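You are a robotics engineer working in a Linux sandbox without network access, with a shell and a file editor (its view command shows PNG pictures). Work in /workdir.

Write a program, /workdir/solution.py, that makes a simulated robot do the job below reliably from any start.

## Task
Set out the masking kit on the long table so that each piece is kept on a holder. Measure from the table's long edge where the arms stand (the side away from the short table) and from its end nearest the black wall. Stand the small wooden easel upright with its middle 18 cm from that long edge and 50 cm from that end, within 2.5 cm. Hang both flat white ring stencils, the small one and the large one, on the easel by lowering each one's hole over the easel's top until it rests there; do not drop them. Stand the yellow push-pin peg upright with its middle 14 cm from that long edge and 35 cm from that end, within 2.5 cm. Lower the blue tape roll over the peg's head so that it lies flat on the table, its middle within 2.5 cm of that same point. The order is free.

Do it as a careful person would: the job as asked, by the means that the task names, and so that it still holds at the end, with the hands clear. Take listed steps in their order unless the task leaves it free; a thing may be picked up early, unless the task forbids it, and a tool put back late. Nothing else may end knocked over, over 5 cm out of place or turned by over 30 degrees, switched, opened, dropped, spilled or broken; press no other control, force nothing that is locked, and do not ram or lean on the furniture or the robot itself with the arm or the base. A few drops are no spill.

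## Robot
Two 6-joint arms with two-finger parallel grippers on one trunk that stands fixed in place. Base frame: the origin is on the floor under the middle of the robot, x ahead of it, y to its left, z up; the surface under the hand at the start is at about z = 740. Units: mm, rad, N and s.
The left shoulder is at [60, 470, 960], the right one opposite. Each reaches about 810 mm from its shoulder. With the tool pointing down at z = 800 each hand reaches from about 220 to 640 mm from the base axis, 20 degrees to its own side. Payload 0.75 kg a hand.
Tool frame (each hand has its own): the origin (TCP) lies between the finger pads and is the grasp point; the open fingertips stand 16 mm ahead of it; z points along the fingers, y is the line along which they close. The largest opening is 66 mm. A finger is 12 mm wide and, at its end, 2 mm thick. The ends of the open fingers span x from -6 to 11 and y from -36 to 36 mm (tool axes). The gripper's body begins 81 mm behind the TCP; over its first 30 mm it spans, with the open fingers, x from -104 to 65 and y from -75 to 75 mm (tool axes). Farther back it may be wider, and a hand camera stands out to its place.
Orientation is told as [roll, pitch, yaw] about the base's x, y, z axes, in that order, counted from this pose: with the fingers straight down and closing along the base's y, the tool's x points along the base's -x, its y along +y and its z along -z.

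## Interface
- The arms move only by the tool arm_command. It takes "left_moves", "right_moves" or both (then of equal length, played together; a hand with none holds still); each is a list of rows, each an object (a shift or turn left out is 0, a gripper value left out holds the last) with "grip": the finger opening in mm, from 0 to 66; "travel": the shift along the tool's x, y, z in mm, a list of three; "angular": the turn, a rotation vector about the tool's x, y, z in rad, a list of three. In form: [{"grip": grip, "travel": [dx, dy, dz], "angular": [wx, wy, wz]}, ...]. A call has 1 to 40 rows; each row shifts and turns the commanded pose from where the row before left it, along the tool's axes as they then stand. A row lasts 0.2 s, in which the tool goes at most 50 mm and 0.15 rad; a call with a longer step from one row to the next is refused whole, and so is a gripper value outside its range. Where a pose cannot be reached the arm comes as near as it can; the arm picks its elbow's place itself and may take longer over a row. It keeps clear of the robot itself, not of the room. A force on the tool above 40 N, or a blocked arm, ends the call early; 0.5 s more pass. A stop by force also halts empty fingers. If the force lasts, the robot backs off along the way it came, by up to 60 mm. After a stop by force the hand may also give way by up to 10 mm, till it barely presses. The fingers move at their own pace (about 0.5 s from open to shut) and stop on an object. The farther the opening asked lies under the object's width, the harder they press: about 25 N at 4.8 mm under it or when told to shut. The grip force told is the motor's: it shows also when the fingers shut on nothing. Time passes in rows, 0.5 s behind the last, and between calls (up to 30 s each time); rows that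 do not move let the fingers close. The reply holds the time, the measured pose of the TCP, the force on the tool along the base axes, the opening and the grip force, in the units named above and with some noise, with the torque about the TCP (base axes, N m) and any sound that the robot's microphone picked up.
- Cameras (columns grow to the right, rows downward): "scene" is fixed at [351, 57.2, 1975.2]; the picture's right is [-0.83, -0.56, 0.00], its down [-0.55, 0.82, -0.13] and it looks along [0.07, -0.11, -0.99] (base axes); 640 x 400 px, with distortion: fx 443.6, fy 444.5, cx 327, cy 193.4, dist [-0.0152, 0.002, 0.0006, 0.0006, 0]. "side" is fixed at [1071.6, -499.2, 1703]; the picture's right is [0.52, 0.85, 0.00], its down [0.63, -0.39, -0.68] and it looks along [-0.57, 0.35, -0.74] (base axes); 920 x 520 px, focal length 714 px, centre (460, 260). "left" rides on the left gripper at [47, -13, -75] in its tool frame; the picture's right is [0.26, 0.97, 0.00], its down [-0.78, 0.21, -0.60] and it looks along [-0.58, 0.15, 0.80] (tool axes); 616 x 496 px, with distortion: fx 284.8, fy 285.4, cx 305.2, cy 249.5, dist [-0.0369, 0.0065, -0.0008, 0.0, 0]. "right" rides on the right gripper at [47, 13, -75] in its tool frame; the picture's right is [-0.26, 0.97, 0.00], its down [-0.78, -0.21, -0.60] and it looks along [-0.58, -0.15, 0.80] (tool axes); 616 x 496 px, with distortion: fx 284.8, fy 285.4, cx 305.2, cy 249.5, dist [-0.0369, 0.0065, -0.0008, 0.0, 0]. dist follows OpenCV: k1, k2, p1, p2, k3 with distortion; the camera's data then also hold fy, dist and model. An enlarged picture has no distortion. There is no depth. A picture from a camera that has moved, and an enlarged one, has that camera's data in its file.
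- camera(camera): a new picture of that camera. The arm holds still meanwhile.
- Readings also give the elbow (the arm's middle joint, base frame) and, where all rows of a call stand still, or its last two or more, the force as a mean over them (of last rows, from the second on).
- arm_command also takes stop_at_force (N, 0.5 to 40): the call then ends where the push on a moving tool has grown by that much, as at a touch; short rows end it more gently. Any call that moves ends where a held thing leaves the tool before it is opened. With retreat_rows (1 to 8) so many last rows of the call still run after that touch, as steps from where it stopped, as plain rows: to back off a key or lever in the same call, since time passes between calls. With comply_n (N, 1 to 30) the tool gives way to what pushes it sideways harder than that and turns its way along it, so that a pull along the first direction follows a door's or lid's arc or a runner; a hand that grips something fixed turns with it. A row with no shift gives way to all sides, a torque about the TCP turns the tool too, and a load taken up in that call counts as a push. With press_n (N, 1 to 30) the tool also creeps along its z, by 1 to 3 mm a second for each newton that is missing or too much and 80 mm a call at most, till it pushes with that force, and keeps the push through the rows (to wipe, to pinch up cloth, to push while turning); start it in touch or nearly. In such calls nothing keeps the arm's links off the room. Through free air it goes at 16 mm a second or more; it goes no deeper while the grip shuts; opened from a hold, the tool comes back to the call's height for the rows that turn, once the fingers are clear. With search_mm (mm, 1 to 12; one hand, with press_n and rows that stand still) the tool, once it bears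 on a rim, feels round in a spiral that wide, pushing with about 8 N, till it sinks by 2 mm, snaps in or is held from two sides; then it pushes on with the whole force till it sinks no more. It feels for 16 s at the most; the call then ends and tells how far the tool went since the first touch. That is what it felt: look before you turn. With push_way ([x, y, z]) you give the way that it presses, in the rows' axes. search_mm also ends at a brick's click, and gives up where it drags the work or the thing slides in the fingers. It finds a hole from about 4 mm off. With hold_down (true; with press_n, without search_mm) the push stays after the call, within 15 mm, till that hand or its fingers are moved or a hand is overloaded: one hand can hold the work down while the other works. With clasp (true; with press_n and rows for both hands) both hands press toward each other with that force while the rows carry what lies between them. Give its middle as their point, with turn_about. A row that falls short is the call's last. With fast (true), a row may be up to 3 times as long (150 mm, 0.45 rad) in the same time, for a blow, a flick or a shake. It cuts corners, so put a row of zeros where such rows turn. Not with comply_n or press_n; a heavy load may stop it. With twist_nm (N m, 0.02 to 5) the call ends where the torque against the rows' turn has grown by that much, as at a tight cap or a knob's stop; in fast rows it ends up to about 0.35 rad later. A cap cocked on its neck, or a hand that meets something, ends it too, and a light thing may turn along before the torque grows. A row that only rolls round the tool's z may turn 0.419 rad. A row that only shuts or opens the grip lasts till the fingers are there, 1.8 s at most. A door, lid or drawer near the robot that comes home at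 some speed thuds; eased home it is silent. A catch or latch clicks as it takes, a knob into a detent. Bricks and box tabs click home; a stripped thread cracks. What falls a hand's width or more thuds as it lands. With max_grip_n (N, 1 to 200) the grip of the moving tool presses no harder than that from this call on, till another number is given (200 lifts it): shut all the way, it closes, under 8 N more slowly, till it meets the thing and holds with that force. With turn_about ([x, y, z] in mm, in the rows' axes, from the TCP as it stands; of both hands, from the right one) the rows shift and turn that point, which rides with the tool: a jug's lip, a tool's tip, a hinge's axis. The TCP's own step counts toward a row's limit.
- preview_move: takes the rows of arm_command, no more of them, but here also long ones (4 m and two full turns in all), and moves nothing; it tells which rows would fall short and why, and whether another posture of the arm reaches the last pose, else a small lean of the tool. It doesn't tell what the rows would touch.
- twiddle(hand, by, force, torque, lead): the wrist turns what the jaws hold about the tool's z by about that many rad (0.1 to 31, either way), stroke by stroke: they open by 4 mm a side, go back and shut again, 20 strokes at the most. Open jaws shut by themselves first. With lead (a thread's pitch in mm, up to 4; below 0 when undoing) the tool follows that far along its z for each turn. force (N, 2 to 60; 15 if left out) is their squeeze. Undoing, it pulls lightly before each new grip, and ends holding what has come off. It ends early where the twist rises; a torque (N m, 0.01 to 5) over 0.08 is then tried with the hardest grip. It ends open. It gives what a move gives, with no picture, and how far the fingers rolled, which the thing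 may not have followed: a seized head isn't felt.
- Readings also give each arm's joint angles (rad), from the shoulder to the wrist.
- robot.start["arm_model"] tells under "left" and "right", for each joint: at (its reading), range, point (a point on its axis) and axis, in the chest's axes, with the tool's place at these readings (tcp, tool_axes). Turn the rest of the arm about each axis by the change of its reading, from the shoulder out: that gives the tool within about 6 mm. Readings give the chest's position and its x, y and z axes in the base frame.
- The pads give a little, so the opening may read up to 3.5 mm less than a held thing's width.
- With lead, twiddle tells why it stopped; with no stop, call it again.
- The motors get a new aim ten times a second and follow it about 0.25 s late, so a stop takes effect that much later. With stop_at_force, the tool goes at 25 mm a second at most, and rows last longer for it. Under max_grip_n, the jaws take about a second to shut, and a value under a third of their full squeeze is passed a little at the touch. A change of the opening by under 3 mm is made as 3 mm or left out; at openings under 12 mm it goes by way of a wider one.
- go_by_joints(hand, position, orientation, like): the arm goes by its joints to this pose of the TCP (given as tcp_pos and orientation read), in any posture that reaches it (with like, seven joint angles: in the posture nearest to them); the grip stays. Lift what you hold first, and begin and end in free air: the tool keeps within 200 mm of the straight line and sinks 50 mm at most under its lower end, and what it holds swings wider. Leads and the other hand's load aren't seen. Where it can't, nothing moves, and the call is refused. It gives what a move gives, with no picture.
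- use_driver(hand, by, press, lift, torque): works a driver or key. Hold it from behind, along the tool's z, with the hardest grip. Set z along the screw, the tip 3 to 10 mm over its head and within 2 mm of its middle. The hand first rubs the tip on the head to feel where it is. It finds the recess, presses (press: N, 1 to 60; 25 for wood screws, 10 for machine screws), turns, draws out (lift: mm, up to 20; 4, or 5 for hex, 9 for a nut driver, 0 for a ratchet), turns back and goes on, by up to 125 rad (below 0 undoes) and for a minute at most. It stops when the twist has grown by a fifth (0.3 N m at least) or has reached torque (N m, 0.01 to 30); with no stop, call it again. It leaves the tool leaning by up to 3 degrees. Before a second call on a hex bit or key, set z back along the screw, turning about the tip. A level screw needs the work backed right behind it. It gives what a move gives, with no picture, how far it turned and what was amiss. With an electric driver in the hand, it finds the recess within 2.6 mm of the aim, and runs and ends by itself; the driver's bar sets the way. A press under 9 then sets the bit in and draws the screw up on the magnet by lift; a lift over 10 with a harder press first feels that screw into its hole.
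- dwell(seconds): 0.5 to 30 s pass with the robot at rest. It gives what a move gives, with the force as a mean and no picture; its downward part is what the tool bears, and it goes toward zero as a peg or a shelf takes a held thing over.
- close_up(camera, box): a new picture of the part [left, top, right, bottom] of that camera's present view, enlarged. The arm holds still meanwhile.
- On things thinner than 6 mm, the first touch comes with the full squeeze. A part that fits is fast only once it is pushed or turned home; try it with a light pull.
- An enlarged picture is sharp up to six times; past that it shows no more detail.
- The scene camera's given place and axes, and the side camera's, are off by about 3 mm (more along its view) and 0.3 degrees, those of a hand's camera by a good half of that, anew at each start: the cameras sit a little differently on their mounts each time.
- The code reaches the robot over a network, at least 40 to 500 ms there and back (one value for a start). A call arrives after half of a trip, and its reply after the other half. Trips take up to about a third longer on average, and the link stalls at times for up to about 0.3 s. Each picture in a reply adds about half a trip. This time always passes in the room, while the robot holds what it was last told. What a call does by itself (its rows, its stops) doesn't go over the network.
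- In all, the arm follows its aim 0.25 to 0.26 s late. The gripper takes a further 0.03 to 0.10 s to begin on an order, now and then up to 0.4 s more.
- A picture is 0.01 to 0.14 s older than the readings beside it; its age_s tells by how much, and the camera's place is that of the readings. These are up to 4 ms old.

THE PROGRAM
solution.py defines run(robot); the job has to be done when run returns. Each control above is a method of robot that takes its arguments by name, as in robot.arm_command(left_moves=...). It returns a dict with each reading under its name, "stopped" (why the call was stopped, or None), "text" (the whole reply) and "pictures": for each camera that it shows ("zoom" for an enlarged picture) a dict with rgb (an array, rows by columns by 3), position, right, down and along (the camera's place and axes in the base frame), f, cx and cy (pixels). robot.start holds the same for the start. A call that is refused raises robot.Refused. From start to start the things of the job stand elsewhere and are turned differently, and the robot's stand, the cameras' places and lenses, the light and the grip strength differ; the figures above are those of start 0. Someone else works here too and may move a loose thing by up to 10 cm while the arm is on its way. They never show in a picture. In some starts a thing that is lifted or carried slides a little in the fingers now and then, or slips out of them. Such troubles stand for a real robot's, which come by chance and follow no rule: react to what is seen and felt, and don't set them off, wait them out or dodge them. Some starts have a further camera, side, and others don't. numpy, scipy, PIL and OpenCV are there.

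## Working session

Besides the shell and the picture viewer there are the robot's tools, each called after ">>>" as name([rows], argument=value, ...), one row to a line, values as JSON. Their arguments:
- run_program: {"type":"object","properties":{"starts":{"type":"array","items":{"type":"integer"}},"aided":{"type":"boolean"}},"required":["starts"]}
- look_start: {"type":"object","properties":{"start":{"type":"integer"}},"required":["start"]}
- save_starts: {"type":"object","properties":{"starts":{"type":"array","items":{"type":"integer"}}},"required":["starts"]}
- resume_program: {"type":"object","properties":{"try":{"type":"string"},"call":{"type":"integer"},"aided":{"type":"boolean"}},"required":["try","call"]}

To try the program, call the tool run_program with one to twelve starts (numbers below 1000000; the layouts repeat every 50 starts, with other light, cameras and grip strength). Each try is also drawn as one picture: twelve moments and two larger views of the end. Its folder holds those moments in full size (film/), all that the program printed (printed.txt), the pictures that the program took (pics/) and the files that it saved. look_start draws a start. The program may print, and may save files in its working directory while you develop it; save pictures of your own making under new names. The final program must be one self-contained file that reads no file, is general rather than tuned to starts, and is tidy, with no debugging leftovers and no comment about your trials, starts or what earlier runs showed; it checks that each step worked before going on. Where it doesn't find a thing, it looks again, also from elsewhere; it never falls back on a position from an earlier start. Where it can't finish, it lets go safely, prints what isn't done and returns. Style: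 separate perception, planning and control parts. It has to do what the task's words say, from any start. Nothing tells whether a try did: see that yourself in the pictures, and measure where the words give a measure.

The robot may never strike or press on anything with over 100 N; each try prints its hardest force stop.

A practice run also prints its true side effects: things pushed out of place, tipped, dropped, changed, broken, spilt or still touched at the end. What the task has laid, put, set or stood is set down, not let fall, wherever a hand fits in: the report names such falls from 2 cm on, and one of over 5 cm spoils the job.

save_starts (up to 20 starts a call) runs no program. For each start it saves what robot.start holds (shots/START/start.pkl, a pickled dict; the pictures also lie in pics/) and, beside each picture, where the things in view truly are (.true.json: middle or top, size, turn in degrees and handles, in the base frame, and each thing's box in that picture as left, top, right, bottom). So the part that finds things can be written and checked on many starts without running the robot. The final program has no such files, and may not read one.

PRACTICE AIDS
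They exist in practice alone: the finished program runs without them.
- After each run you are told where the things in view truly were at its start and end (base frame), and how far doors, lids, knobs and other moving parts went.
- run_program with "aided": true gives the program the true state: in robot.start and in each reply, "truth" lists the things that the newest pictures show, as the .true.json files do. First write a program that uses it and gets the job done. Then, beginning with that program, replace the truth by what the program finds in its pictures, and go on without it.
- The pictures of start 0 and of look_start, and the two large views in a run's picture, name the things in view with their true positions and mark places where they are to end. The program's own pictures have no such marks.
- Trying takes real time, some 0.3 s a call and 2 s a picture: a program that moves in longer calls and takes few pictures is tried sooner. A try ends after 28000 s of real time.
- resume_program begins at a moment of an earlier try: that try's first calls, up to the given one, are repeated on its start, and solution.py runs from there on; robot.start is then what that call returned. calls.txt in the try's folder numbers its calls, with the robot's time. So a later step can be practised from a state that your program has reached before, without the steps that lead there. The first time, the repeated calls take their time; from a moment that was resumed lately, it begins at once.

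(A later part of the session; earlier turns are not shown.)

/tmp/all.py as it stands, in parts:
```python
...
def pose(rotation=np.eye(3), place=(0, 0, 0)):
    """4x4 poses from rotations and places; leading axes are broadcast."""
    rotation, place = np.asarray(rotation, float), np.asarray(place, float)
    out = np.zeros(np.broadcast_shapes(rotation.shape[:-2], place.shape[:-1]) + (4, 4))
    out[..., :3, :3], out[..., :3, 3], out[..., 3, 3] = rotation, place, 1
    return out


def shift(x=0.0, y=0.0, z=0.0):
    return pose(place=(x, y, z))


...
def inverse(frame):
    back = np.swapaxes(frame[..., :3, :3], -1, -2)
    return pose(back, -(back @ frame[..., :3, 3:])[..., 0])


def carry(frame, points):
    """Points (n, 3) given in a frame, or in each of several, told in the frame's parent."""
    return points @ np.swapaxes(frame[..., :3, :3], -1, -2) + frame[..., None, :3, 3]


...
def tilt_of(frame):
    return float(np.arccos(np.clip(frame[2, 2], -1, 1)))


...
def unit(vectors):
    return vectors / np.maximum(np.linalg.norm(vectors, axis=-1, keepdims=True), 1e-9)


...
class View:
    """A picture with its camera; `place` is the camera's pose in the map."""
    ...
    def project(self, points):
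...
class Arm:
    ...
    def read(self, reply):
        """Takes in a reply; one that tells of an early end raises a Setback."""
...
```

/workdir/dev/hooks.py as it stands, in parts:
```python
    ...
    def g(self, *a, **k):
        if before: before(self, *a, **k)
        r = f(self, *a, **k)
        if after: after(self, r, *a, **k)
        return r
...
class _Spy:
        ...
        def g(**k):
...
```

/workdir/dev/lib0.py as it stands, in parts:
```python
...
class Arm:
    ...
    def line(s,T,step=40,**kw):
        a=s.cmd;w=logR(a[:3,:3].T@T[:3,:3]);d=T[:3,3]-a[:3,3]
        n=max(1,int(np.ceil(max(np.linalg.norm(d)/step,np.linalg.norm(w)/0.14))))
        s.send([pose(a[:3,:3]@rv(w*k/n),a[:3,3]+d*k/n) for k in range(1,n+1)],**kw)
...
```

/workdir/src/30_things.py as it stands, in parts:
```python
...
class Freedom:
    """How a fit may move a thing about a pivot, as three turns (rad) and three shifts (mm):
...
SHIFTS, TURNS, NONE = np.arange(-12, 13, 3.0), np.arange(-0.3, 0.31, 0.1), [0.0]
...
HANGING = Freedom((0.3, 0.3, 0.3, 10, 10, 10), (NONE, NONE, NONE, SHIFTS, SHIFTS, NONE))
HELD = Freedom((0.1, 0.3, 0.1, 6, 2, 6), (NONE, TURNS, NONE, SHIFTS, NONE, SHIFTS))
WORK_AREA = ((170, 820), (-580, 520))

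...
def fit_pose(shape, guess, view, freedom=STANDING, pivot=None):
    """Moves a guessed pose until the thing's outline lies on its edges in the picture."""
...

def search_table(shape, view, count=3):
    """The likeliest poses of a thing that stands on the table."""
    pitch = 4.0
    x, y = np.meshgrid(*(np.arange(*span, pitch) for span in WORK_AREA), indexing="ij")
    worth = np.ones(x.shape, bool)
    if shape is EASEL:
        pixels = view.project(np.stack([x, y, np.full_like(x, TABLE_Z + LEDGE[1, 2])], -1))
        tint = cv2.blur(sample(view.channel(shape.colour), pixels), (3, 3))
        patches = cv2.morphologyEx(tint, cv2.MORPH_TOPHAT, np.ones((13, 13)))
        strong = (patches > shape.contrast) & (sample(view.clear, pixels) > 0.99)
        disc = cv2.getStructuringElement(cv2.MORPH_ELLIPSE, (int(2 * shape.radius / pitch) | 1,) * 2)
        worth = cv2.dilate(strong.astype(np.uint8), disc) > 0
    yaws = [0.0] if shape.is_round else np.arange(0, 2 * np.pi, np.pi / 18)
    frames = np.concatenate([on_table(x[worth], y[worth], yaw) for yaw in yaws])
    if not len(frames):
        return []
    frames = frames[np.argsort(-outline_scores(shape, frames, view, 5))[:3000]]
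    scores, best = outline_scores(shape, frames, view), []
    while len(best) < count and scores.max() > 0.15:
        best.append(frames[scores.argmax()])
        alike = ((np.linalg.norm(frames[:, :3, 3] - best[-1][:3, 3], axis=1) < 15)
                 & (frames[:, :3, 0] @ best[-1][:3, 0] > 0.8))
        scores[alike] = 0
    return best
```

```bash
cd /workdir; cat dev/lib.py | head -60; cat > dev/fits.py <<'E'
import sys,glob,pickle,zlib,json,numpy as np,cv2,types
sys.path.insert(0,'/workdir/dev')
def load_src():
    m=types.ModuleType('S'); sys.modules['S']=m
    exec(compile(''.join(open(f).read() for f in sorted(glob.glob('/workdir/src/*.py'))),'src','exec'),m.__dict__); return m
S=load_src()
SH={s.name:s for s in S.KIT}
def load(d):
    D=pickle.load(open(d+'/dbg.pkl','rb'))
    pics=[p for p in sorted(glob.glob(d+'/pics/*.png')) if not p.split('/')[-1].startswith('000_')]
    for f in D['fits']: f['file']=pics[f['pic']-1]
    return D
def view(f):
    j=json.load(open(f['file'][:-4]+'.json')); j['rgb']=cv2.imread(f['file'])[...,::-1]
    v=S.View(j); v.place=f['place']
    v.clear=np.unpackbits(np.frombuffer(zlib.decompress(f['clear']),np.uint8))[:v.clear.size].reshape(v.clear.shape).astype(np.float32)
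    return v
def truth(f,name=None):
    name=name or f['name']
    key={'easel':'mini','peg':'canv','tape roll':'mask'}.get(name,'circ')
    ts=[t for t in f['truth'] or [] if t['name'].startswith(key) and t['centre'][1]<600]
    if key=='circ': ts=[t for t in ts if (max(t['size'])>115)==(name=='large ring')]
    return ts[0] if ts else None
MID={'easel':70,'peg':15,'tape roll':12,'large ring':2,'small ring':2}
def centre(name,frame): return frame[:3,3]+frame[:3,2]*MID[name]
def carries(D):
    out=[];last=None
    for f in D['fits']:
        if f['who']=='confirm': last=None
        if f['who']=='check_hold':
            if last!=f['name']: out.append([])
            out[-1].append(f); last=f['name']
    return out
def offset(D):
    e=[np.array(truth(f)['centre'])-centre(f['name'],f['frame']) for f in D['fits'] if f['who']=='check_place' and f['support']>0.8 and f['visible']>0.3 and truth(f)]
    return np.median(e,0)
E
cat > dev/t_hold0.py <<'E'
from fits import *
np.set_printoptions(suppress=True,precision=0,linewidth=220)
for d in sorted(glob.glob('/workdir/runs/010*')):
    D=load(d); o=offset(D); print(d[-12:],o)
    for c in carries(D):
        tool=lambda f:f['pivot']@S.shift(-3,0,-8)
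        h0=S.inverse(c[0]['guess'])@tool(c[0]); s=''
        for f in c:
            t=truth(f)
            if t is None: s+=' none |'; continue
            nom=tool(f)@S.inverse(h0); R=tool(f)[:3,:3]
            en=(np.array(t['centre'])-o-centre(f['name'],nom))@R; ee=(np.array(t['centre'])-o-centre(f['name'],f['frame']))@R
            s+=f" nom{en[0]:3.0f}{en[1]:3.0f}{en[2]:3.0f} t{t['tilt']-np.degrees(S.tilt_of(nom)):3.0f} fit{ee[0]:3.0f}{ee[1]:3.0f}{ee[2]:3.0f} t{t['tilt']-np.degrees(S.tilt_of(f['frame'])):3.0f} {f['support']:.1f} |"
        print(' ',c[0]['name'][:5].ljust(5),s)
E
cd dev; python t_hold0.py
```

```text
import sys,pickle,json,time,glob
exec(compile(''.join(open(f).read() for f in sorted(glob.glob('/workdir/src/*.py'))),'/tmp/all.py','exec'))
open('/tmp/all.py','w').write(''.join(open(f).read() for f in sorted(glob.glob('/workdir/src/*.py'))))
np.set_printoptions(suppress=True,linewidth=200,precision=1)
def truth(i):
    T={}
    for f in glob.glob(f'/workdir/shots/{i}/pics/*.true.json'):
        for t in json.load(open(f))['things']:
            if 'centre' in t and t['centre'][1]<600:
                T[{'mini easel':EASEL,'canvas riser':PEG,'masking tape roll':TAPE}.get(t['name']) or (LARGE_RING if t['size'][0]>120 else SMALL_RING)]=t
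    return T
class R: pass
def true_corner(i):
    for t in json.load(open(glob.glob(f'/workdir/shots/{i}/pics/*scene.true.json')[0]))['things']:
        if 'top' in t: return on_table(t['top'][0]-380,t['top'][1]-465)
def setup(i):
    r=R();r.start=pickle.load(open(f'/workdir/shots/{i}/start.pkl','rb'))
    arms=[Arm(r,h) for h in HANDS]
    things={s:on_table(*t['centre'][:2],np.radians(t['yaw'])) for s,t in truth(i).items()}
    return arms,things,Agenda(true_corner(i))
/010_start10 [-0. -4. -0.]
  easel  nom  2 -1  1 t -0 fit  1  0 -1 t -1 1.0 | nom  2 -1  1 t -1 fit  0  1 -2 t -1 1.0 | nom  2 -1  1 t -0 fit  0  0 -3 t  1 1.0 | nom  1 -1  2 t -0 fit -0  1 -2 t  1 1.0 |
  peg    nom -1 -1 -2 t -0 fit  0 -0 -1 t -1 1.0 | nom -1 -0 -1 t -0 fit -0 -0  0 t -1 1.0 | nom -1 -1 -1 t  0 fit -0 -1  0 t  1 1.0 | nom -1 -1 -1 t -0 fit -1 -1  1 t  0 1.0 |
  tape   nom  1  1 -0 t -0 fit  0  0  1 t -1 1.0 | nom  1  0 -1 t -0 fit  0 -0  1 t -1 1.0 | nom  1  0 -0 t -0 fit -0 -0  1 t -1 1.0 | nom  0 -0 -1 t  0 fit -1 -0  0 t  1 1.0 |
  large  nom  6 -0 -1 t  1 fit -2 -2  1 t -1 0.9 | nom  7 -1 -1 t  1 fit -1 -2 -0 t -0 0.9 | nom  8 -0 -0 t  0 fit  3 -3 -7 t  7 0.6 | nom  8 -1 -0 t  0 fit  2 -3 -2 t  1 0.7 |
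  small  nom -3 -2 -0 t -0 fit -2 -3  1 t -0 1.0 | nom -2 -1 -0 t  0 fit -0 -2  1 t  1 0.8 | nom -1 -0  0 t -0 fit  1 -2  2 t  0 0.9 | nom -1 -1  0 t -0 fit  1 -2  2 t  0 0.9 |
/010_start11 [ 3. -2.  0.]
  easel  nom  0 -1 -1 t -0 fit  0 -0 -0 t -0 1.0 | nom  0 -1 -2 t  1 fit  1 -0 -1 t  0 1.0 | nom -0 -2 -1 t -0 fit -1 -1  1 t -0 1.0 | nom  0 -2 -1 t -0 fit -1 -1  1 t -0 1.0 |
  peg    nom  4  1 -4 t  0 fit  5  1 -8 t -4 1.0 | nom  2  2 -3 t  0 fit  2  3 -8 t  3 1.0 | nom  1  3 -2 t -0 fit  2  4 -8 t  2 1.0 | nom  1  2 -2 t  0 fit  2  3 -8 t  3 1.0 |
  tape   nom  0 -2  3 t -0 fit -1 -2  1 t -1 1.0 | nom  3 -1  1 t -0 fit  2 -2 -0 t -0 1.0 | nom  3 -0  2 t -0 fit  2 -1 -0 t -0 1.0 | nom  4 -1  2 t  0 fit  2 -2 -0 t  1 1.0 |
  large  nom  5 -0 -2 t -1 fit -0  0  0 t -0 1.0 | nom  6 -0 -2 t  1 fit  0  0  0 t  1 0.7 | nom  7 -1 -3 t  0 fit  1  1 -0 t  0 1.0 | nom  6 -0 -2 t  0 fit  0  1  1 t  0 0.9 |
  small  nom  1  0 -2 t -0 fit  0 -0  0 t  0 1.0 | nom  1 -0 -2 t -0 fit  0 -0 -1 t -1 0.9 | nom  1 -0 -2 t  0 fit -0 -0 -0 t -1 0.9 | nom  2 -1 -3 t  1 fit  1 -1 -0 t  0 0.9 |
/010_start12 [9. 5. 0.]
  easel  nom  1  2  0 t  1 fit -1  2  0 t -0 1.0 | nom  1  2 -0 t -0 fit -2  2 -0 t -0 1.0 | nom  2  1 -0 t  0 fit -1  1 -0 t  1 1.0 | nom  1  1 -0 t  0 fit -2  1 -0 t  0 1.0 |
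  peg    nom -0 -1  1 t -0 fit -1 -2  1 t -0 1.0 | nom  0 -1  1 t -1 fit -0 -2  0 t -1 1.0 | nom -0 -2  1 t -1 fit -1 -3 -0 t -1 1.0 | nom -0 -3  1 t -0 fit -1 -3 -0 t -0 1.0 |
  tape   nom  1  3  0 t -0 fit  0  2  0 t -0 1.0 | nom  1  3  1 t  0 fit -0  2  0 t  0 1.0 | nom -0  2  1 t  0 fit -1  1  1 t  0 1.0 | nom -0  3  1 t -0 fit -1  1  0 t -0 1.0 |
  large  nom -0 -3 -5 t -0 fit  4 -4  0 t -0 1.0 | nom -3 -2 -4 t -0 fit  1 -2  1 t  0 1.0 | nom -4  0 -4 t -0 fit -0 -0  2 t  1 1.0 | nom -4 -2 -5 t -0 fit -1 -3  2 t  1 0.9 |
  small  nom -1  5 -4 t -0 fit  0  4 -0 t -1 1.0 | nom -2  3 -3 t -0 fit -1  3  1 t -1 0.9 | nom -2  1 -3 t  0 fit -1  1  1 t  0 0.9 | nom -3  3 -3 t  0 fit -2  2  1 t  0 0.9 |
/010_start13 [-4.  5.  0.]
  easel  nom -1 -1 -0 t -0 fit -1 -0 -1 t -1 1.0 | nom -1 -1  1 t -0 fit -1 -1  0 t -2 1.0 | nom -2  1  0 t  0 fit -2  1 -0 t  2 1.0 | nom -1  1  1 t -0 fit -1  1  0 t  2 1.0 |
  peg    nom  2 -1 -1 t  0 fit  1 -1 -1 t -3 1.0 | nom  1  0 -1 t  0 fit  0  0 -1 t -0 1.0 | nom  1 -0 -1 t  0 fit -0 -0 -1 t  3 1.0 | nom  2  1 -1 t  0 fit  1  1 -1 t  4 1.0 |
  tape   nom -0  1 -0 t  1 fit  3  0  0 t  1 1.0 | nom -1  1  0 t  1 fit  2 -0  1 t  1 1.0 | nom -1  1  1 t -0 fit  1 -0  1 t  0 1.0 | nom -1  1  0 t  0 fit  2 -0  1 t  1 1.0 |
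  large  nom  1  2 -3 t -1 fit  1  1 -8 t -8 0.9 | nom -1  1 -2 t -0 fit -0 -1-13 t 11 0.7 | nom -1  0 -2 t  0 fit  3 -3-16 t 13 0.6 | nom -1  2 -3 t  0 fit  3 -1-14 t 10 0.7 |
  small  nom -4 -4 -1 t -0 fit -1 -2  0 t -1 1.0 | nom -4 -2 -1 t -0 fit -0  0  0 t -0 0.7 | nom -4 -1 -1 t -0 fit -0  2  2 t -0 0.9 | nom -4 -2 -2 t  0 fit -0  1  1 t  1 0.9 |
/010_start18 [-2. -4. -0.]
  easel  nom  0  0  1 t  0 fit -4 -1 -4 t -5 0.8 | nom -0  1  1 t -0 fit -4 -0 -4 t -2 0.8 | nom  0  1  1 t  0 fit -5  0 -2 t  7 0.8 | nom  1  1  1 t -0 fit -5  1 -2 t  6 0.8 |
  peg    nom -1  1 -0 t  0 fit -1 -0 -1 t -1 1.0 | nom  1  2 -1 t  0 fit  1  1 -1 t -1 1.0 | nom  0  3 -1 t  1 fit  0  1 -1 t  4 1.0 | nom -1  1 -0 t -0 fit -1  0 -0 t  3 1.0 |
  tape   nom -2 -0  1 t -0 fit -2  0  1 t -0 1.0 | nom -1 -2  2 t -1 fit -1 -1  2 t -1 1.0 | nom -1 -1  3 t -0 fit -1 -0  3 t -0 1.0 | nom -1 -1  2 t  1 fit -1  0  2 t  1 1.0 |
  large  nom -6 -1  1 t -0 fit -1 -1  1 t -0 1.0 | nom -5  0  0 t -0 fit  1 -0 -0 t -0 0.7 | nom -4 -0  1 t  0 fit  1 -0  1 t -0 0.9 | nom -5 -1  0 t  0 fit  0  0  0 t -0 0.9 |
  small  nom -0 -0  1 t  0 fit  0 -0  0 t  0 1.0 | nom  1  1  0 t -0 fit  1 -0 -1 t  0 0.6 | nom  1 -0  1 t  0 fit  1 -0  0 t  0 0.7 | nom -0 -1  0 t  0 fit -0 -0  1 t  1 1.0 |
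s/010_start2 [-7.  6.  0.]
  easel  nom -2  1 -4 t -1 fit -1  0 -0 t -0 1.0 | nom -2 -0 -3 t -1 fit -1 -0  0 t -0 1.0 | nom -1  1 -3 t  0 fit  0  1  1 t  1 1.0 | nom -1  1 -3 t -1 fit  0  1  1 t -0 1.0 |
  peg    nom -1 -0 -2 t  1 fit -2 -0 -0 t -0 1.0 | nom -1 -2 -1 t  0 fit -2 -2 -0 t -0 1.0 | nom  0 -3 -1 t  0 fit -1 -3  0 t  1 1.0 | nom -1 -2 -1 t -0 fit -3 -3  0 t  2 1.0 |
  tape   nom  1 -3 -0 t -0 fit  3 -2  1 t -0 1.0 | nom  1 -3 -1 t -0 fit  3 -2  1 t -1 1.0 | nom -0  0  0 t  0 fit  1  1  2 t  1 1.0 | nom  0  0 -0 t  0 fit  2  1  1 t  1 1.0 |
  large  nom  2 -0 -1 t -0 fit  3 -1 -6 t -4 0.8 | nom -0 -0 -2 t -0 fit  0 -1 -4 t  3 0.6 | nom -1 -0 -1 t  0 fit -0 -0 -2 t  2 1.0 | nom -0  0 -1 t -0 fit  2 -0 -3 t  3 0.7 |
  small  nom -1  3 -2 t -1 fit  1  2  0 t -0 1.0 | nom -2  2 -2 t -1 fit -0  0  1 t  1 0.8 | nom -2  1 -1 t -0 fit  0  0  0 t  0 1.0 | nom -2  2 -1 t  0 fit  0  0  0 t  0 0.9 |
/010_start20 [-7. -7.  1.]
  easel  nom  2  1  0 t -0 fit  1  1 -0 t -1 1.0 | nom  2  1 -0 t  0 fit  0  2 -1 t -0 1.0 | nom  1 -0 -1 t -0 fit -1  1 -2 t  1 1.0 | nom  2 -1 -1 t  0 fit  0  0 -1 t  2 1.0 |
  peg    nom -1 -1 -0 t -0 fit -2 -2 -0 t -2 1.0 | nom  0 -2  0 t  1 fit -1 -2  0 t -0 1.0 | nom  0 -3 -0 t  1 fit -0 -3 -0 t  0 1.0 | nom  1 -3 -1 t  0 fit -0 -4 -1 t  3 1.0 |
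  tape   nom -0  3  2 t -0 fit -0  3  1 t -1 1.0 | nom -0  4  2 t -0 fit -1  3  0 t -1 1.0 | nom -1  3  1 t  0 fit -1  3  0 t  1 1.0 | nom -2  3  2 t  0 fit -2  3  1 t  1 1.0 |
  large  nom -1  1 -3 t -1 fit -0  1 -0 t -1 1.0 | nom -1  3 -4 t -0 fit -6  4 -0 t -5 0.4 | nom  1  3 -3 t  1 fit -3  4  0 t -2 0.6 | nom  1  2 -4 t  1 fit  1  3 -1 t  0 0.8 |
  small  nom -1 -0 -3 t  1 fit -2 -0 -5 t-11 0.7 | nom -2  1 -4 t  0 fit-11 -1-12 t  5 0.5 | nom -1  1 -4 t  0 fit -0  1 -1 t  2 0.9 | nom -1 -0 -3 t  1 fit  1  1 -0 t  1 0.9 |
/010_start28 [ 2. -4. -1.]
  easel  nom  3  1  3 t -1 fit  2  2  3 t -1 1.0 | nom  3  0  2 t -0 fit  1  1  2 t -1 1.0 | nom  2 -1  1 t -1 fit  1  0  2 t -0 1.0 | nom  1 -0  2 t -1 fit  0  1  2 t -0 1.0 |
  peg    nom  1 -2 -1 t  1 fit -1 -3 -2 t -1 1.0 | nom  1 -4 -1 t  0 fit -1 -5 -1 t -0 1.0 | nom  2 -5  1 t -0 fit  0 -6  1 t  1 1.0 | nom  2 -5 -0 t -0 fit  0 -6  0 t  1 1.0 |
  tape   nom -3  6  1 t -0 fit -2  4  0 t -1 1.0 | nom -3  6  1 t  1 fit -2  4  0 t  1 1.0 | nom -4  6  3 t  1 fit -3  4  1 t  1 1.0 | nom -4  6  2 t  1 fit -3  4  1 t  1 1.0 |
  large  nom -1 -0  1 t -0 fit -1  1  0 t -0 0.9 | nom -1 -2  0 t  0 fit -4  0  0 t -3 0.6 | nom -2 -3  1 t  1 fit -5 -0  1 t -2 0.5 | nom -1 -2  1 t  0 fit -0  0  1 t  0 0.8 |
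  small  nom -2  0 -1 t -0 fit -1  0  1 t -0 1.0 | nom -2  0 -1 t -0 fit -1  0  1 t -0 1.0 | nom -2  1 -1 t -0 fit -1  1  1 t -0 1.0 | nom -2  1 -1 t  1 fit -1  1  1 t  1 1.0 |
  small  nom  0  0  0 t -0 fit  0  2  1 t -1 0.8 | nom  0 -1  1 t -0 fit  4  1  0 t-11 0.4 | nom -1 -2  1 t  0 fit  6  0  2 t -7 0.3 | nom -1 -2  0 t -1 fit -4  1  3 t -1 0.5 |
s/010_start3 [-2. -1.  1.]
  easel  nom  4 -1  5 t -0 fit  7 -2  4 t -1 1.0 | nom  4 -2  5 t -0 fit  7 -2  3 t -3 0.9 | nom  5  0  5 t  0 fit  8 -1  3 t  3 0.9 | nom  5  0  5 t -0 fit  7 -0  2 t  2 1.0 |
  peg    nom  1  3  0 t  1 fit  1  3  1 t  0 1.0 | nom  1  3  0 t  1 fit  1  4  1 t -0 1.0 | nom  1  3  1 t -1 fit  1  3  1 t  1 1.0 | nom  1  3  1 t -0 fit  1  3  1 t  1 1.0 |
  tape   nom -2 -1  0 t -0 fit -2 -1  1 t -0 0.9 | nom -0 -3  0 t -0 fit -0 -3  2 t -0 0.9 | nom  1 -4  0 t  0 fit  1 -4  2 t  1 0.9 | nom  1 -4  0 t  0 fit  1 -4  2 t  1 0.9 |
  large  nom 12  4  5 t  0 fit  1  2 -1 t -0 1.0 | nom 14  2  5 t  1 fit  2 -1 -1 t  1 1.0 | nom 13  0  5 t  1 fit  2 -2 -0 t  1 1.0 | nom 13  1  5 t  1 fit  3 -1 -1 t  1 1.0 |
  small  nom -1  2 -1 t -1 fit  1  2  1 t -1 1.0 | nom -0  1 -1 t -0 fit  1  1  1 t  0 0.8 | nom -1 -0 -1 t -0 fit  1  1  2 t  1 0.9 | nom -1  1 -1 t -0 fit  1  2  3 t  1 0.9 |
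s/010_start6 [-2.  1. -0.]
  easel  nom -2  2  2 t -1 fit -2  1  1 t -0 0.9 | nom -2  1  2 t -1 fit -2  0  0 t -0 1.0 | nom -3 -0  2 t -1 fit -2 -1  1 t -0 1.0 | nom -2 -0  2 t -1 fit -2 -1  0 t -0 1.0 |
  peg    nom  1 -0 -0 t  0 fit -0 -0  0 t  0 1.0 | nom  0  2  0 t  0 fit -1  2  1 t -0 1.0 | nom  1  2 -1 t  0 fit -0  3 -0 t  2 1.0 | nom  0  3 -0 t -0 fit -1  3  0 t  2 1.0 |
  tape   nom -5 -2  0 t -0 fit -0 -1  1 t -0 0.9 | nom -4 -3 -0 t -0 fit  1 -2  1 t -0 0.9 | nom -3 -3 -0 t  0 fit  1 -2  1 t  1 0.9 | nom -4 -4 -0 t  0 fit  1 -3  0 t  1 0.9 |
  large  nom  7  1 -1 t -1 fit -2 -1 -6 t-10 0.9 | nom  8  0 -1 t  1 fit  0 -2 -9 t  7 0.6 | nom  8  1 -1 t  1 fit  0 -1 -3 t  3 0.9 | nom  8 -0 -2 t  0 fit  1 -2 -6 t  6 0.8 |
  small  nom -2 -1 -1 t -1 fit -1 -2  1 t -0 1.0 | nom -2 -0 -1 t -0 fit -0 -2  0 t  1 0.8 | nom -1  0 -0 t -0 fit  0 -2  1 t  1 0.9 | nom -1  0 -0 t -1 fit  0 -1  1 t -0 0.9 |
s/010_start8 [-4.  1.  1.]
  easel  nom -1  0 -1 t  1 fit -1 -1 -1 t -0 0.9 | nom -0 -1 -1 t -0 fit -1 -2 -0 t  0 0.9 | nom  1 -1  1 t -0 fit  0 -2  1 t  1 0.9 | nom  1 -1 -0 t -0 fit  1 -2  0 t  1 0.9 |
  peg    nom  1 -1  0 t -0 fit -0 -1 -0 t -1 0.9 | nom  1 -1 -1 t -0 fit -0 -2 -2 t -1 0.7 | nom  2 -2 -1 t  0 fit  0 -2 -2 t  1 0.7 | nom  1 -1  0 t  0 fit -0 -2 -1 t  2 0.7 |
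  tape   nom -2 -1 -0 t -1 fit -2 -0  0 t -0 0.9 | nom -1 -1 -1 t  0 fit -2 -1 -0 t  0 0.9 | nom -1 -1 -0 t  0 fit -2 -0  1 t  0 0.9 | nom -1 -1 -0 t  0 fit -1 -0  0 t  1 0.9 |
  large  nom  6  0  0 t -0 fit  6  0 -7 t -6 0.8 | nom  4  0  1 t  0 fit  2  1 -4 t  3 0.8 | nom  3 -0  1 t  0 fit  3  0 -9 t  4 0.7 | nom  2  1  0 t -0 fit  3  1 -8 t  8 0.8 |
  small  nom -2  4 -3 t -0 fit -0  2  0 t -0 0.9 | nom -2  2 -2 t  0 fit  0  1  0 t -0 0.9 | nom -4  2 -3 t  0 fit -1  0 -0 t -1 0.9 | nom -4  2 -3 t  0 fit -2  1 -0 t -0 0.9 |
s/010_start9 [-2.  9.  0.]
  easel  nom  2  1  1 t -0 fit  1  0 -1 t -0 0.9 | nom  1  0  1 t -0 fit  1 -0  1 t -0 1.0 | nom  2 -0  0 t -0 fit  1 -0  0 t -1 1.0 | nom  1  0  0 t -0 fit  1  0  1 t -0 1.0 |
  peg    nom -0 -1  1 t -0 fit -1 -0  1 t -2 1.0 | nom -0 -1  1 t  0 fit -1  0  2 t -0 1.0 | nom -0 -1  0 t  0 fit -0  0  1 t  2 1.0 | nom -0 -1  0 t -0 fit -1  0  1 t  2 1.0 |
  tape   nom -1  0 -2 t -0 fit  1  1  0 t  0 1.0 | nom -2  0 -2 t -0 fit  0  0  0 t  0 1.0 | nom -1  0 -1 t -0 fit  0  0  1 t  1 1.0 | nom -1  0 -2 t -1 fit  0  1 -0 t -0 1.0 |
  large  nom -0  1 -2 t -0 fit  1 -0 -0 t -1 1.0 | nom -0  2 -2 t  0 fit  1  1 -0 t  2 1.0 | nom -0  2 -2 t -1 fit  1  0  1 t  1 1.0 | nom -1  2 -2 t -0 fit  1  1  1 t  1 1.0 |
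  small  nom  2  1 -3 t -1 fit  1 -0 -1 t -1 1.0 | nom  2  1 -3 t -0 fit  0 -0 -1 t -0 0.9 | nom  1  0 -2 t  1 fit -0 -1  1 t  1 0.9 | nom  2  1 -2 t -0 fit  0 -0  1 t  1 0.9 |
```

```bash
cd /workdir; python - <<'E'
s=open('src/30_things.py').read()
s=s.replace("""HELD = Freedom((0.1, 0.3, 0.1, 6, 2, 6), (NONE, TURNS, NONE, SHIFTS, NONE, SHIFTS))
""","""GRIPPED = Freedom((0.004, 0.004, 0.15, 4, 4, 1), (NONE, NONE, TURNS, SHIFTS[2:-2], SHIFTS[2:-2], NONE))
SLIDING = Freedom((0.05, 0.3, 0.1, 6, 2, 6), (NONE, TURNS, NONE, SHIFTS, NONE, SHIFTS))
""")
s=s.replace('''def search_table(''','''def fit_held(shape, guess, view, tool):
    """A held thing's pose. The closing fingers shift and turn it only as it stands on the
    table; that it has slid or swung between the pads takes clear evidence."""
    pads = tool @ shift(3, 0, 8)
    gripped = fit_pose(shape, guess, view, GRIPPED, pose(guess[:3, :3], pads[:3, 3]))
    if gripped.support > 0.8:
        return gripped
    slid = fit_pose(shape, guess, view, SLIDING, pads)
    return slid if slid.support > gripped.support + 0.2 else gripped


def search_table(''')
open('src/30_things.py','w').write(s)
E
cat > dev/t_hold1.py <<'E'
from fits import *
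np.set_printoptions(suppress=True,precision=0,linewidth=220)
E={}
for d in sorted(glob.glob('/workdir/runs/010*')):
    D=load(d); o=offset(D)
    for c in carries(D):
        tool=lambda f:f['pivot']@S.shift(-3,0,-8)
        h=S.inverse(c[0]['guess'])@tool(c[0]); s='';bad=False
        for f in c:
            t=truth(f); v=view(f); g=tool(f)@S.inverse(h); R=tool(f)[:3,:3]; sh=SH[f['name']]
            a=S.fit_pose(sh,g,v,S.GRIPPED,S.pose(g[:3,:3],f['pivot'][:3,3])); b=S.fit_pose(sh,g,v,S.SLIDING,f['pivot'])
            r=a if a.support>0.8 or b.support<=a.support+0.2 else b
            if r.support>0.6 and r.visible>0.1: h=S.inverse(r.frame)@tool(f)
            fr=tool(f)@S.inverse(h)
            ee=(np.array(t['centre'])-o-centre(f['name'],fr))@R; dt=t['tilt']-np.degrees(S.tilt_of(fr))
            E.setdefault(f['name'],[]).append([*ee,dt])
            bad|= r is b or abs(ee).max()>4.5 or abs(dt)>2 or a.support<0.6
            s+=f" #{f['n']} {ee[0]:3.0f}{ee[1]:3.0f}{ee[2]:3.0f} t{dt:3.0f} {a.support:.2f} {b.support:.2f} v{a.visible:.2f}|"
        if bad: print(d[-8:],c[0]['name'][:5].ljust(5),s)
np.set_printoptions(precision=1)
for k,v in E.items(): print(k,np.mean(v,0),np.std(v,0))
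E
cd dev; time python t_hold1.py
```

```text
_start11 peg    #39   5  1 -8 t -4 0.77 1.00 v0.65| #44   2  3 -7 t  3 1.00 1.00 v0.65| #49   1  3 -7 t  4 1.00 1.00 v0.68| #50   2  3 -7 t  1 0.96 0.96 v0.68|
_start12 small  #116   0  4 -0 t -1 0.59 0.97 v0.41| #121  -1  3  1 t -0 0.87 0.87 v0.40| #126  -1  1  0 t -0 0.92 0.92 v0.40| #128  -2  2  1 t -0 0.92 0.92 v0.40|
0_start2 large  #90   2 -0 -1 t -0 1.00 0.91 v0.20| #95   0 -0 -2 t -0 0.28 0.19 v0.26| #100  -0 -0 -0 t  0 1.00 1.00 v0.20| #102   2  0 -6 t  2 0.41 0.67 v0.30|
_start20 large  #90  -1 -1 -2 t -1 0.78 0.97 v0.38| #95  -0  1 -3 t -0 0.60 0.63 v0.36| #100   2  1 -3 t  1 0.50 0.48 v0.27| #102   1  0 -4 t  1 0.60 0.67 v0.36|
_start20 small  #116   0  0 -2 t  1 0.66 0.67 v0.40| #121  -1  2 -4 t  0 0.50 0.41 v0.46| #126   1  3 -3 t  0 0.77 0.85 v0.36| #128   1  1 -1 t  1 0.80 0.91 v0.36|
_start28 peg    #39  -1 -4 -1 t  1 1.00 1.00 v0.57| #44  -1 -5 -0 t  0 1.00 1.00 v0.57| #49   0 -6  1 t -0 1.00 1.00 v0.57| #50   1 -7 -0 t -0 1.00 1.00 v0.57|
_start28 tape   #64  -2  4  1 t -0 1.00 1.00 v0.43| #69  -2  5  0 t  1 1.00 1.00 v0.43| #74  -3  4  2 t  1 1.00 1.00 v0.43| #76  -3  4  1 t  1 1.00 1.00 v0.43|
_start28 large  #90  -1  2  1 t -0 0.86 0.89 v0.36| #95  -0 -0  1 t  0 0.58 0.58 v0.38| #100  -1 -1  1 t  0 0.42 0.60 v0.32| #102  -0  0  1 t  0 0.77 0.83 v0.36|
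_start28 small  #154  -0  2  1 t -0 0.82 0.80 v0.46| #159  -0  1  1 t -0 0.50 0.42 v0.48| #164  -1  0  1 t  0 0.48 0.44 v0.46| #166  -1  1  1 t -1 0.64 0.49 v0.46|
0_start3 easel  #14   5 -2  6 t -0 0.97 0.97 v0.22| #19   6 -2  6 t -0 0.97 0.95 v0.23| #24   8 -1  6 t  0 0.97 0.97 v0.25| #25   7 -0  5 t -1 0.97 0.95 v0.25|
0_start6 large  #90  -1 -0 -1 t -1 0.86 0.75 v0.15| #95   2 -2-10 t  2 0.00 0.65 v0.16| #100   1 -1 -6 t  3 0.57 0.81 v0.24| #102   0 -2 -6 t  3 0.81 0.82 v0.17|
easel [ 0.5 -0.   0.6 -0.2] [2.1 1.  1.9 0.4]
peg [ 0.2 -0.5 -0.8  0.2] [1.1 2.5 2.1 1. ]
tape roll [-0.1  0.2  0.5  0. ] [1.5 1.9 0.7 0.4]
large ring [ 0.6 -0.3 -1.3  0.3] [1.2 1.2 2.1 0.9]
small ring [-0.1  0.4 -0.2 -0.1] [0.8 1.4 1.1 0.4]
real	0m41.905s
user	0m41.061s
sys	0m0.792s
```

```bash
cd /workdir; cat > dev/sheet2.py <<'E'
import sys,glob,cv2,numpy as np
t=[]
for a in sys.argv[1:]:
    r,ns=a.split(':')
    for n in ns.split(','): t.append(cv2.imread(glob.glob(f'/workdir/runs/{r}/fit_{int(n):03d}_0.jpg')[0]))
while len(t)%4: t.append(t[0]*0)
cv2.imwrite('/workdir/viz/a.png',np.vstack([np.hstack(t[i:i+4]) for i in range(0,len(t),4)]))
E
python dev/sheet2.py 010_start11:37,38,39,50 010_start6:89,90,95,102 010_start3:12,13,14,25; grep -A16 "fit#36 " runs/010_start11/log.txt | cut -c1-200
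```

```text
[  98.8]   fit#36 peg sup 0.60 vis 1.00 [ 690.  -187.    -0.2] yaw 45 tilt 0.0 d [ 5.2  2.2 -0.2] rot [-0. -0. -0.] check_place
[ 102.7]   right follow at [ 676.8 -202.6   34.9] err [ -1.3  -3.6 -11.9] 0.9deg gap 50.0 gf 0.1 F [-19.3, -6.7, 7.7] bend 0.94
[ 104.4]   right settle at [ 676.  -198.4   46.2] err [-2.   0.6 -0.5] 0.2deg gap 50.0 gf 0.1 F [21.4, 5.9, -10.7] bend 0.95
[ 104.4]     call 84 picture ['right']
[ 104.4]   fit#37 peg sup 0.78 vis 1.00 [ 689.4 -187.8    0.4] yaw 45 tilt 0.0 d [-0.6 -0.7  0.4] rot [-0. -0.  0.] check_place
[ 107.1]   right follow at [ 689.  -186.6   30.4] err [-2.  -0.4 -0.3] 0.3deg gap 50.0 gf 0.1 F [-20.9, -6.6, 8.9] bend 0.82
[ 108.1]   right settle at [ 691.  -185.4   30.9] err [0.  0.8 0.2] 0.3deg gap 50.0 gf 0.1 F [-20.9, -6.3, 7.7] bend 0.80
[ 108.1]     call 87 picture ['right']
[ 108.1]   fit#38 peg sup 0.68 vis 1.00 [ 691.3 -186.8   -0.4] yaw 45 tilt 0.0 d [ 1.9  1.  -0.4] rot [-0. -0. -0.] check_place
[ 108.1]     truth mini e[510, 87, 810] y15.0 t0 circle[360, 161, 742] y180.0 t0 circle[365, 310, 742] y180.0 t0 canvas[686, -191, 755] y-130.0 t0 maskin[512, -340, 752] y92.0 t0
[ 110.0]   right set_grip at [ 691.  -185.2   30.8] err [0.  1.  0.1] 0.3deg gap 20.2 gf 28.0 F [-11.2, -4.2, 6.7] bend 0.80
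[ 110.0]     truth mini e[510, 87, 810] y15.0 t0 circle[360, 161, 742] y180.0 t0 circle[365, 310, 742] y180.0 t0 canvas[684, -192, 776] y-130.0 t1 maskin[512, -340, 752] y92.0 t0
[ 111.8]   right follow at [ 688.8 -185.5   51.7] err [-2.2 -0.3 -4.1] 0.7deg gap 20.2 gf 28.1 F [9.5, 3.6, -10.7] bend 0.82
[ 111.8]     call 90 picture ['right']
[ 111.8]   fit#39 peg sup 1.00 vis 0.65 [ 687.9 -185.7   19.3] yaw 45 tilt 5.2 d [ 1.6  1.  -1.9] rot [-0.4  4.7  0. ] check_hold
[ 111.8]     call 91 picture ['scene']
[ 111.8]   fit#40 small ring sup 1.00 vis 1.00 [355.8 162.1  -0.2] yaw 0 tilt 0.0 d [-1.   0.1 -0. ] rot [-0. -0.  0.] watch
```

View /workdir/viz/a.png

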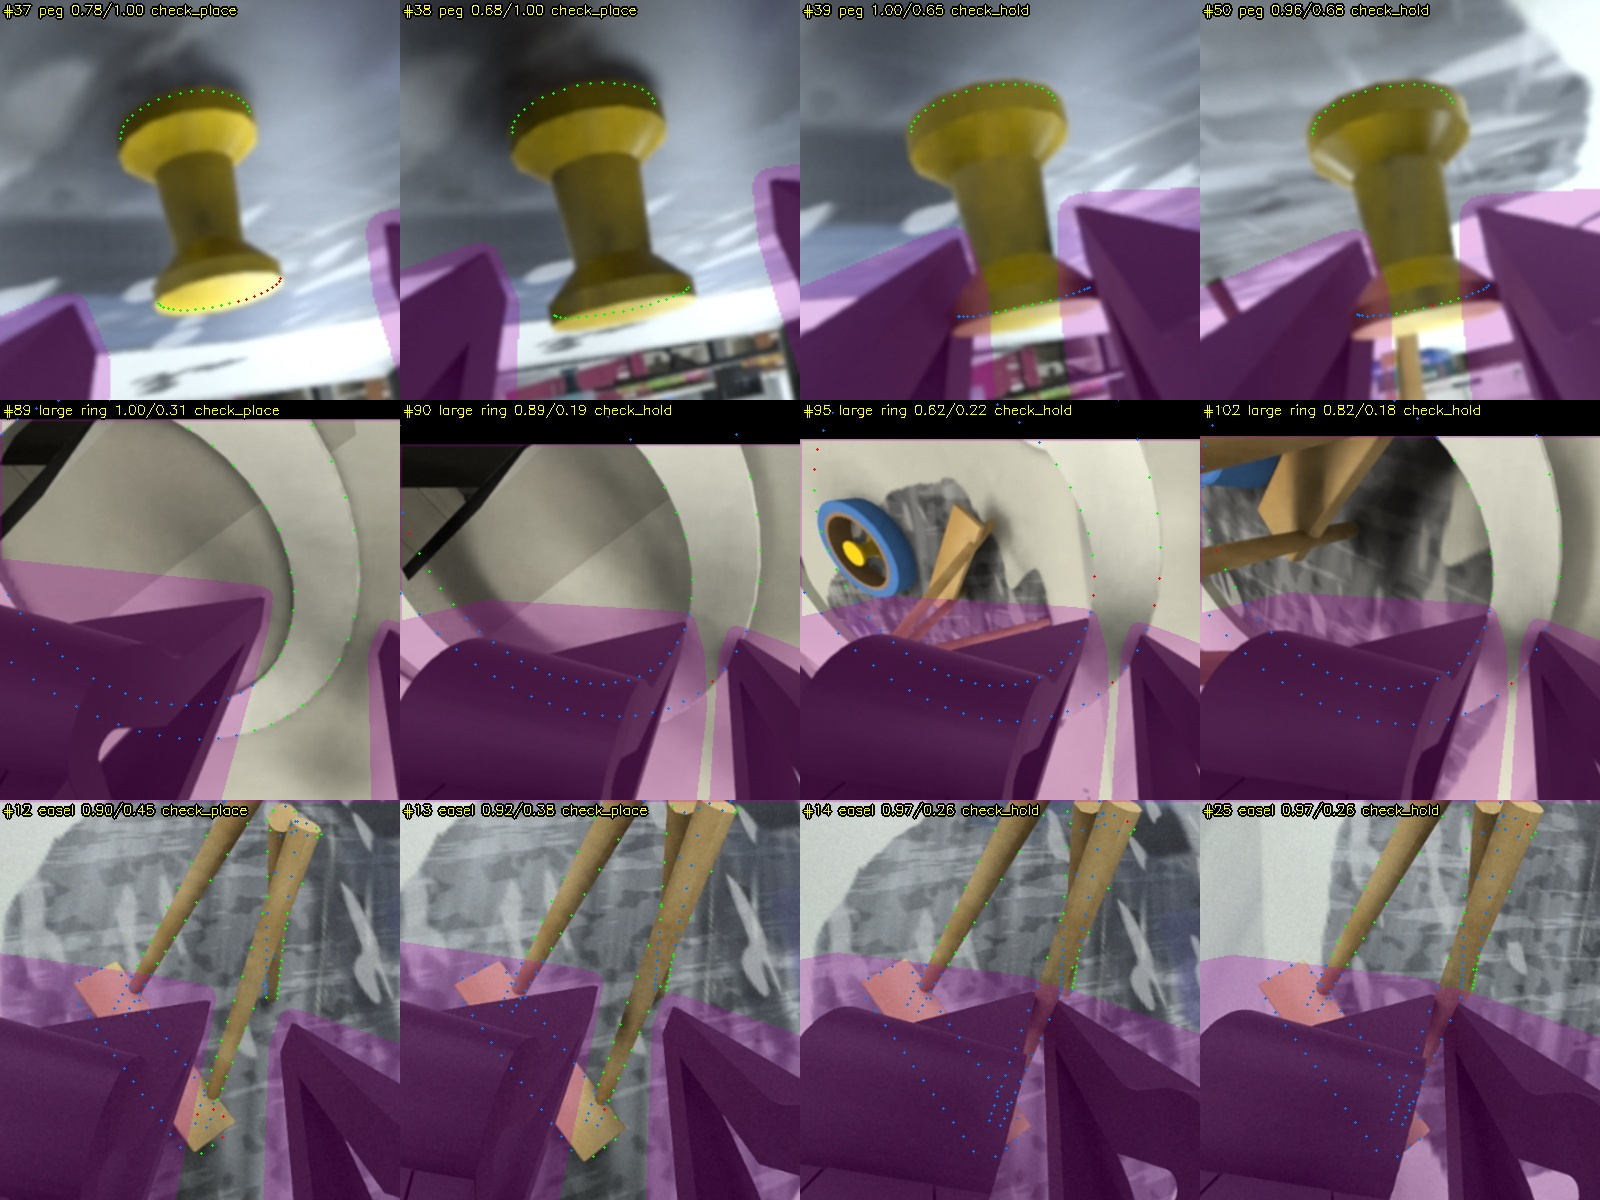

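```bash
cd /workdir/dev; cat > t_peg0.py <<'E'
from fits import *
D=load('/workdir/runs/010_start11')
tiles=[]
for f in D['fits']:
    if f['n'] in (37,38):
        v=view(f); fr=f['frame']
        # rectify onto the plane through the axis, facing the camera
        eye=S.carry(S.inverse(fr),v.eye[None])[0]; side=S.unit(np.cross(S.UP,eye))
        u,z=np.meshgrid(np.arange(-20,20,.05),np.arange(36,-6,-.05))
        P=S.carry(fr,u[...,None]*side+z[...,None]*S.UP)
        px=v.project(P).astype(np.float32)
        im=cv2.remap(v.rgb,px[...,0],px[...,1],cv2.INTER_CUBIC).clip(0,255).astype(np.uint8)[...,::-1].copy()
        for k in range(-20,21,5): cv2.line(im,(int((k+20)*20),0),(int((k+20)*20),840),(0,0,255),1)
        for k in range(0,31,5): cv2.line(im,(0,int((36-k)*20)),(800,int((36-k)*20)),(0,0,255),1)
        print(eye); tiles.append(im)
cv2.imwrite('/workdir/viz/a.png',np.hstack(tiles))
E
python t_peg0.py
```

```text
[-107.64426828   14.37939493   57.83875052]
[-89.77400805  13.55079464  43.62878351]
```

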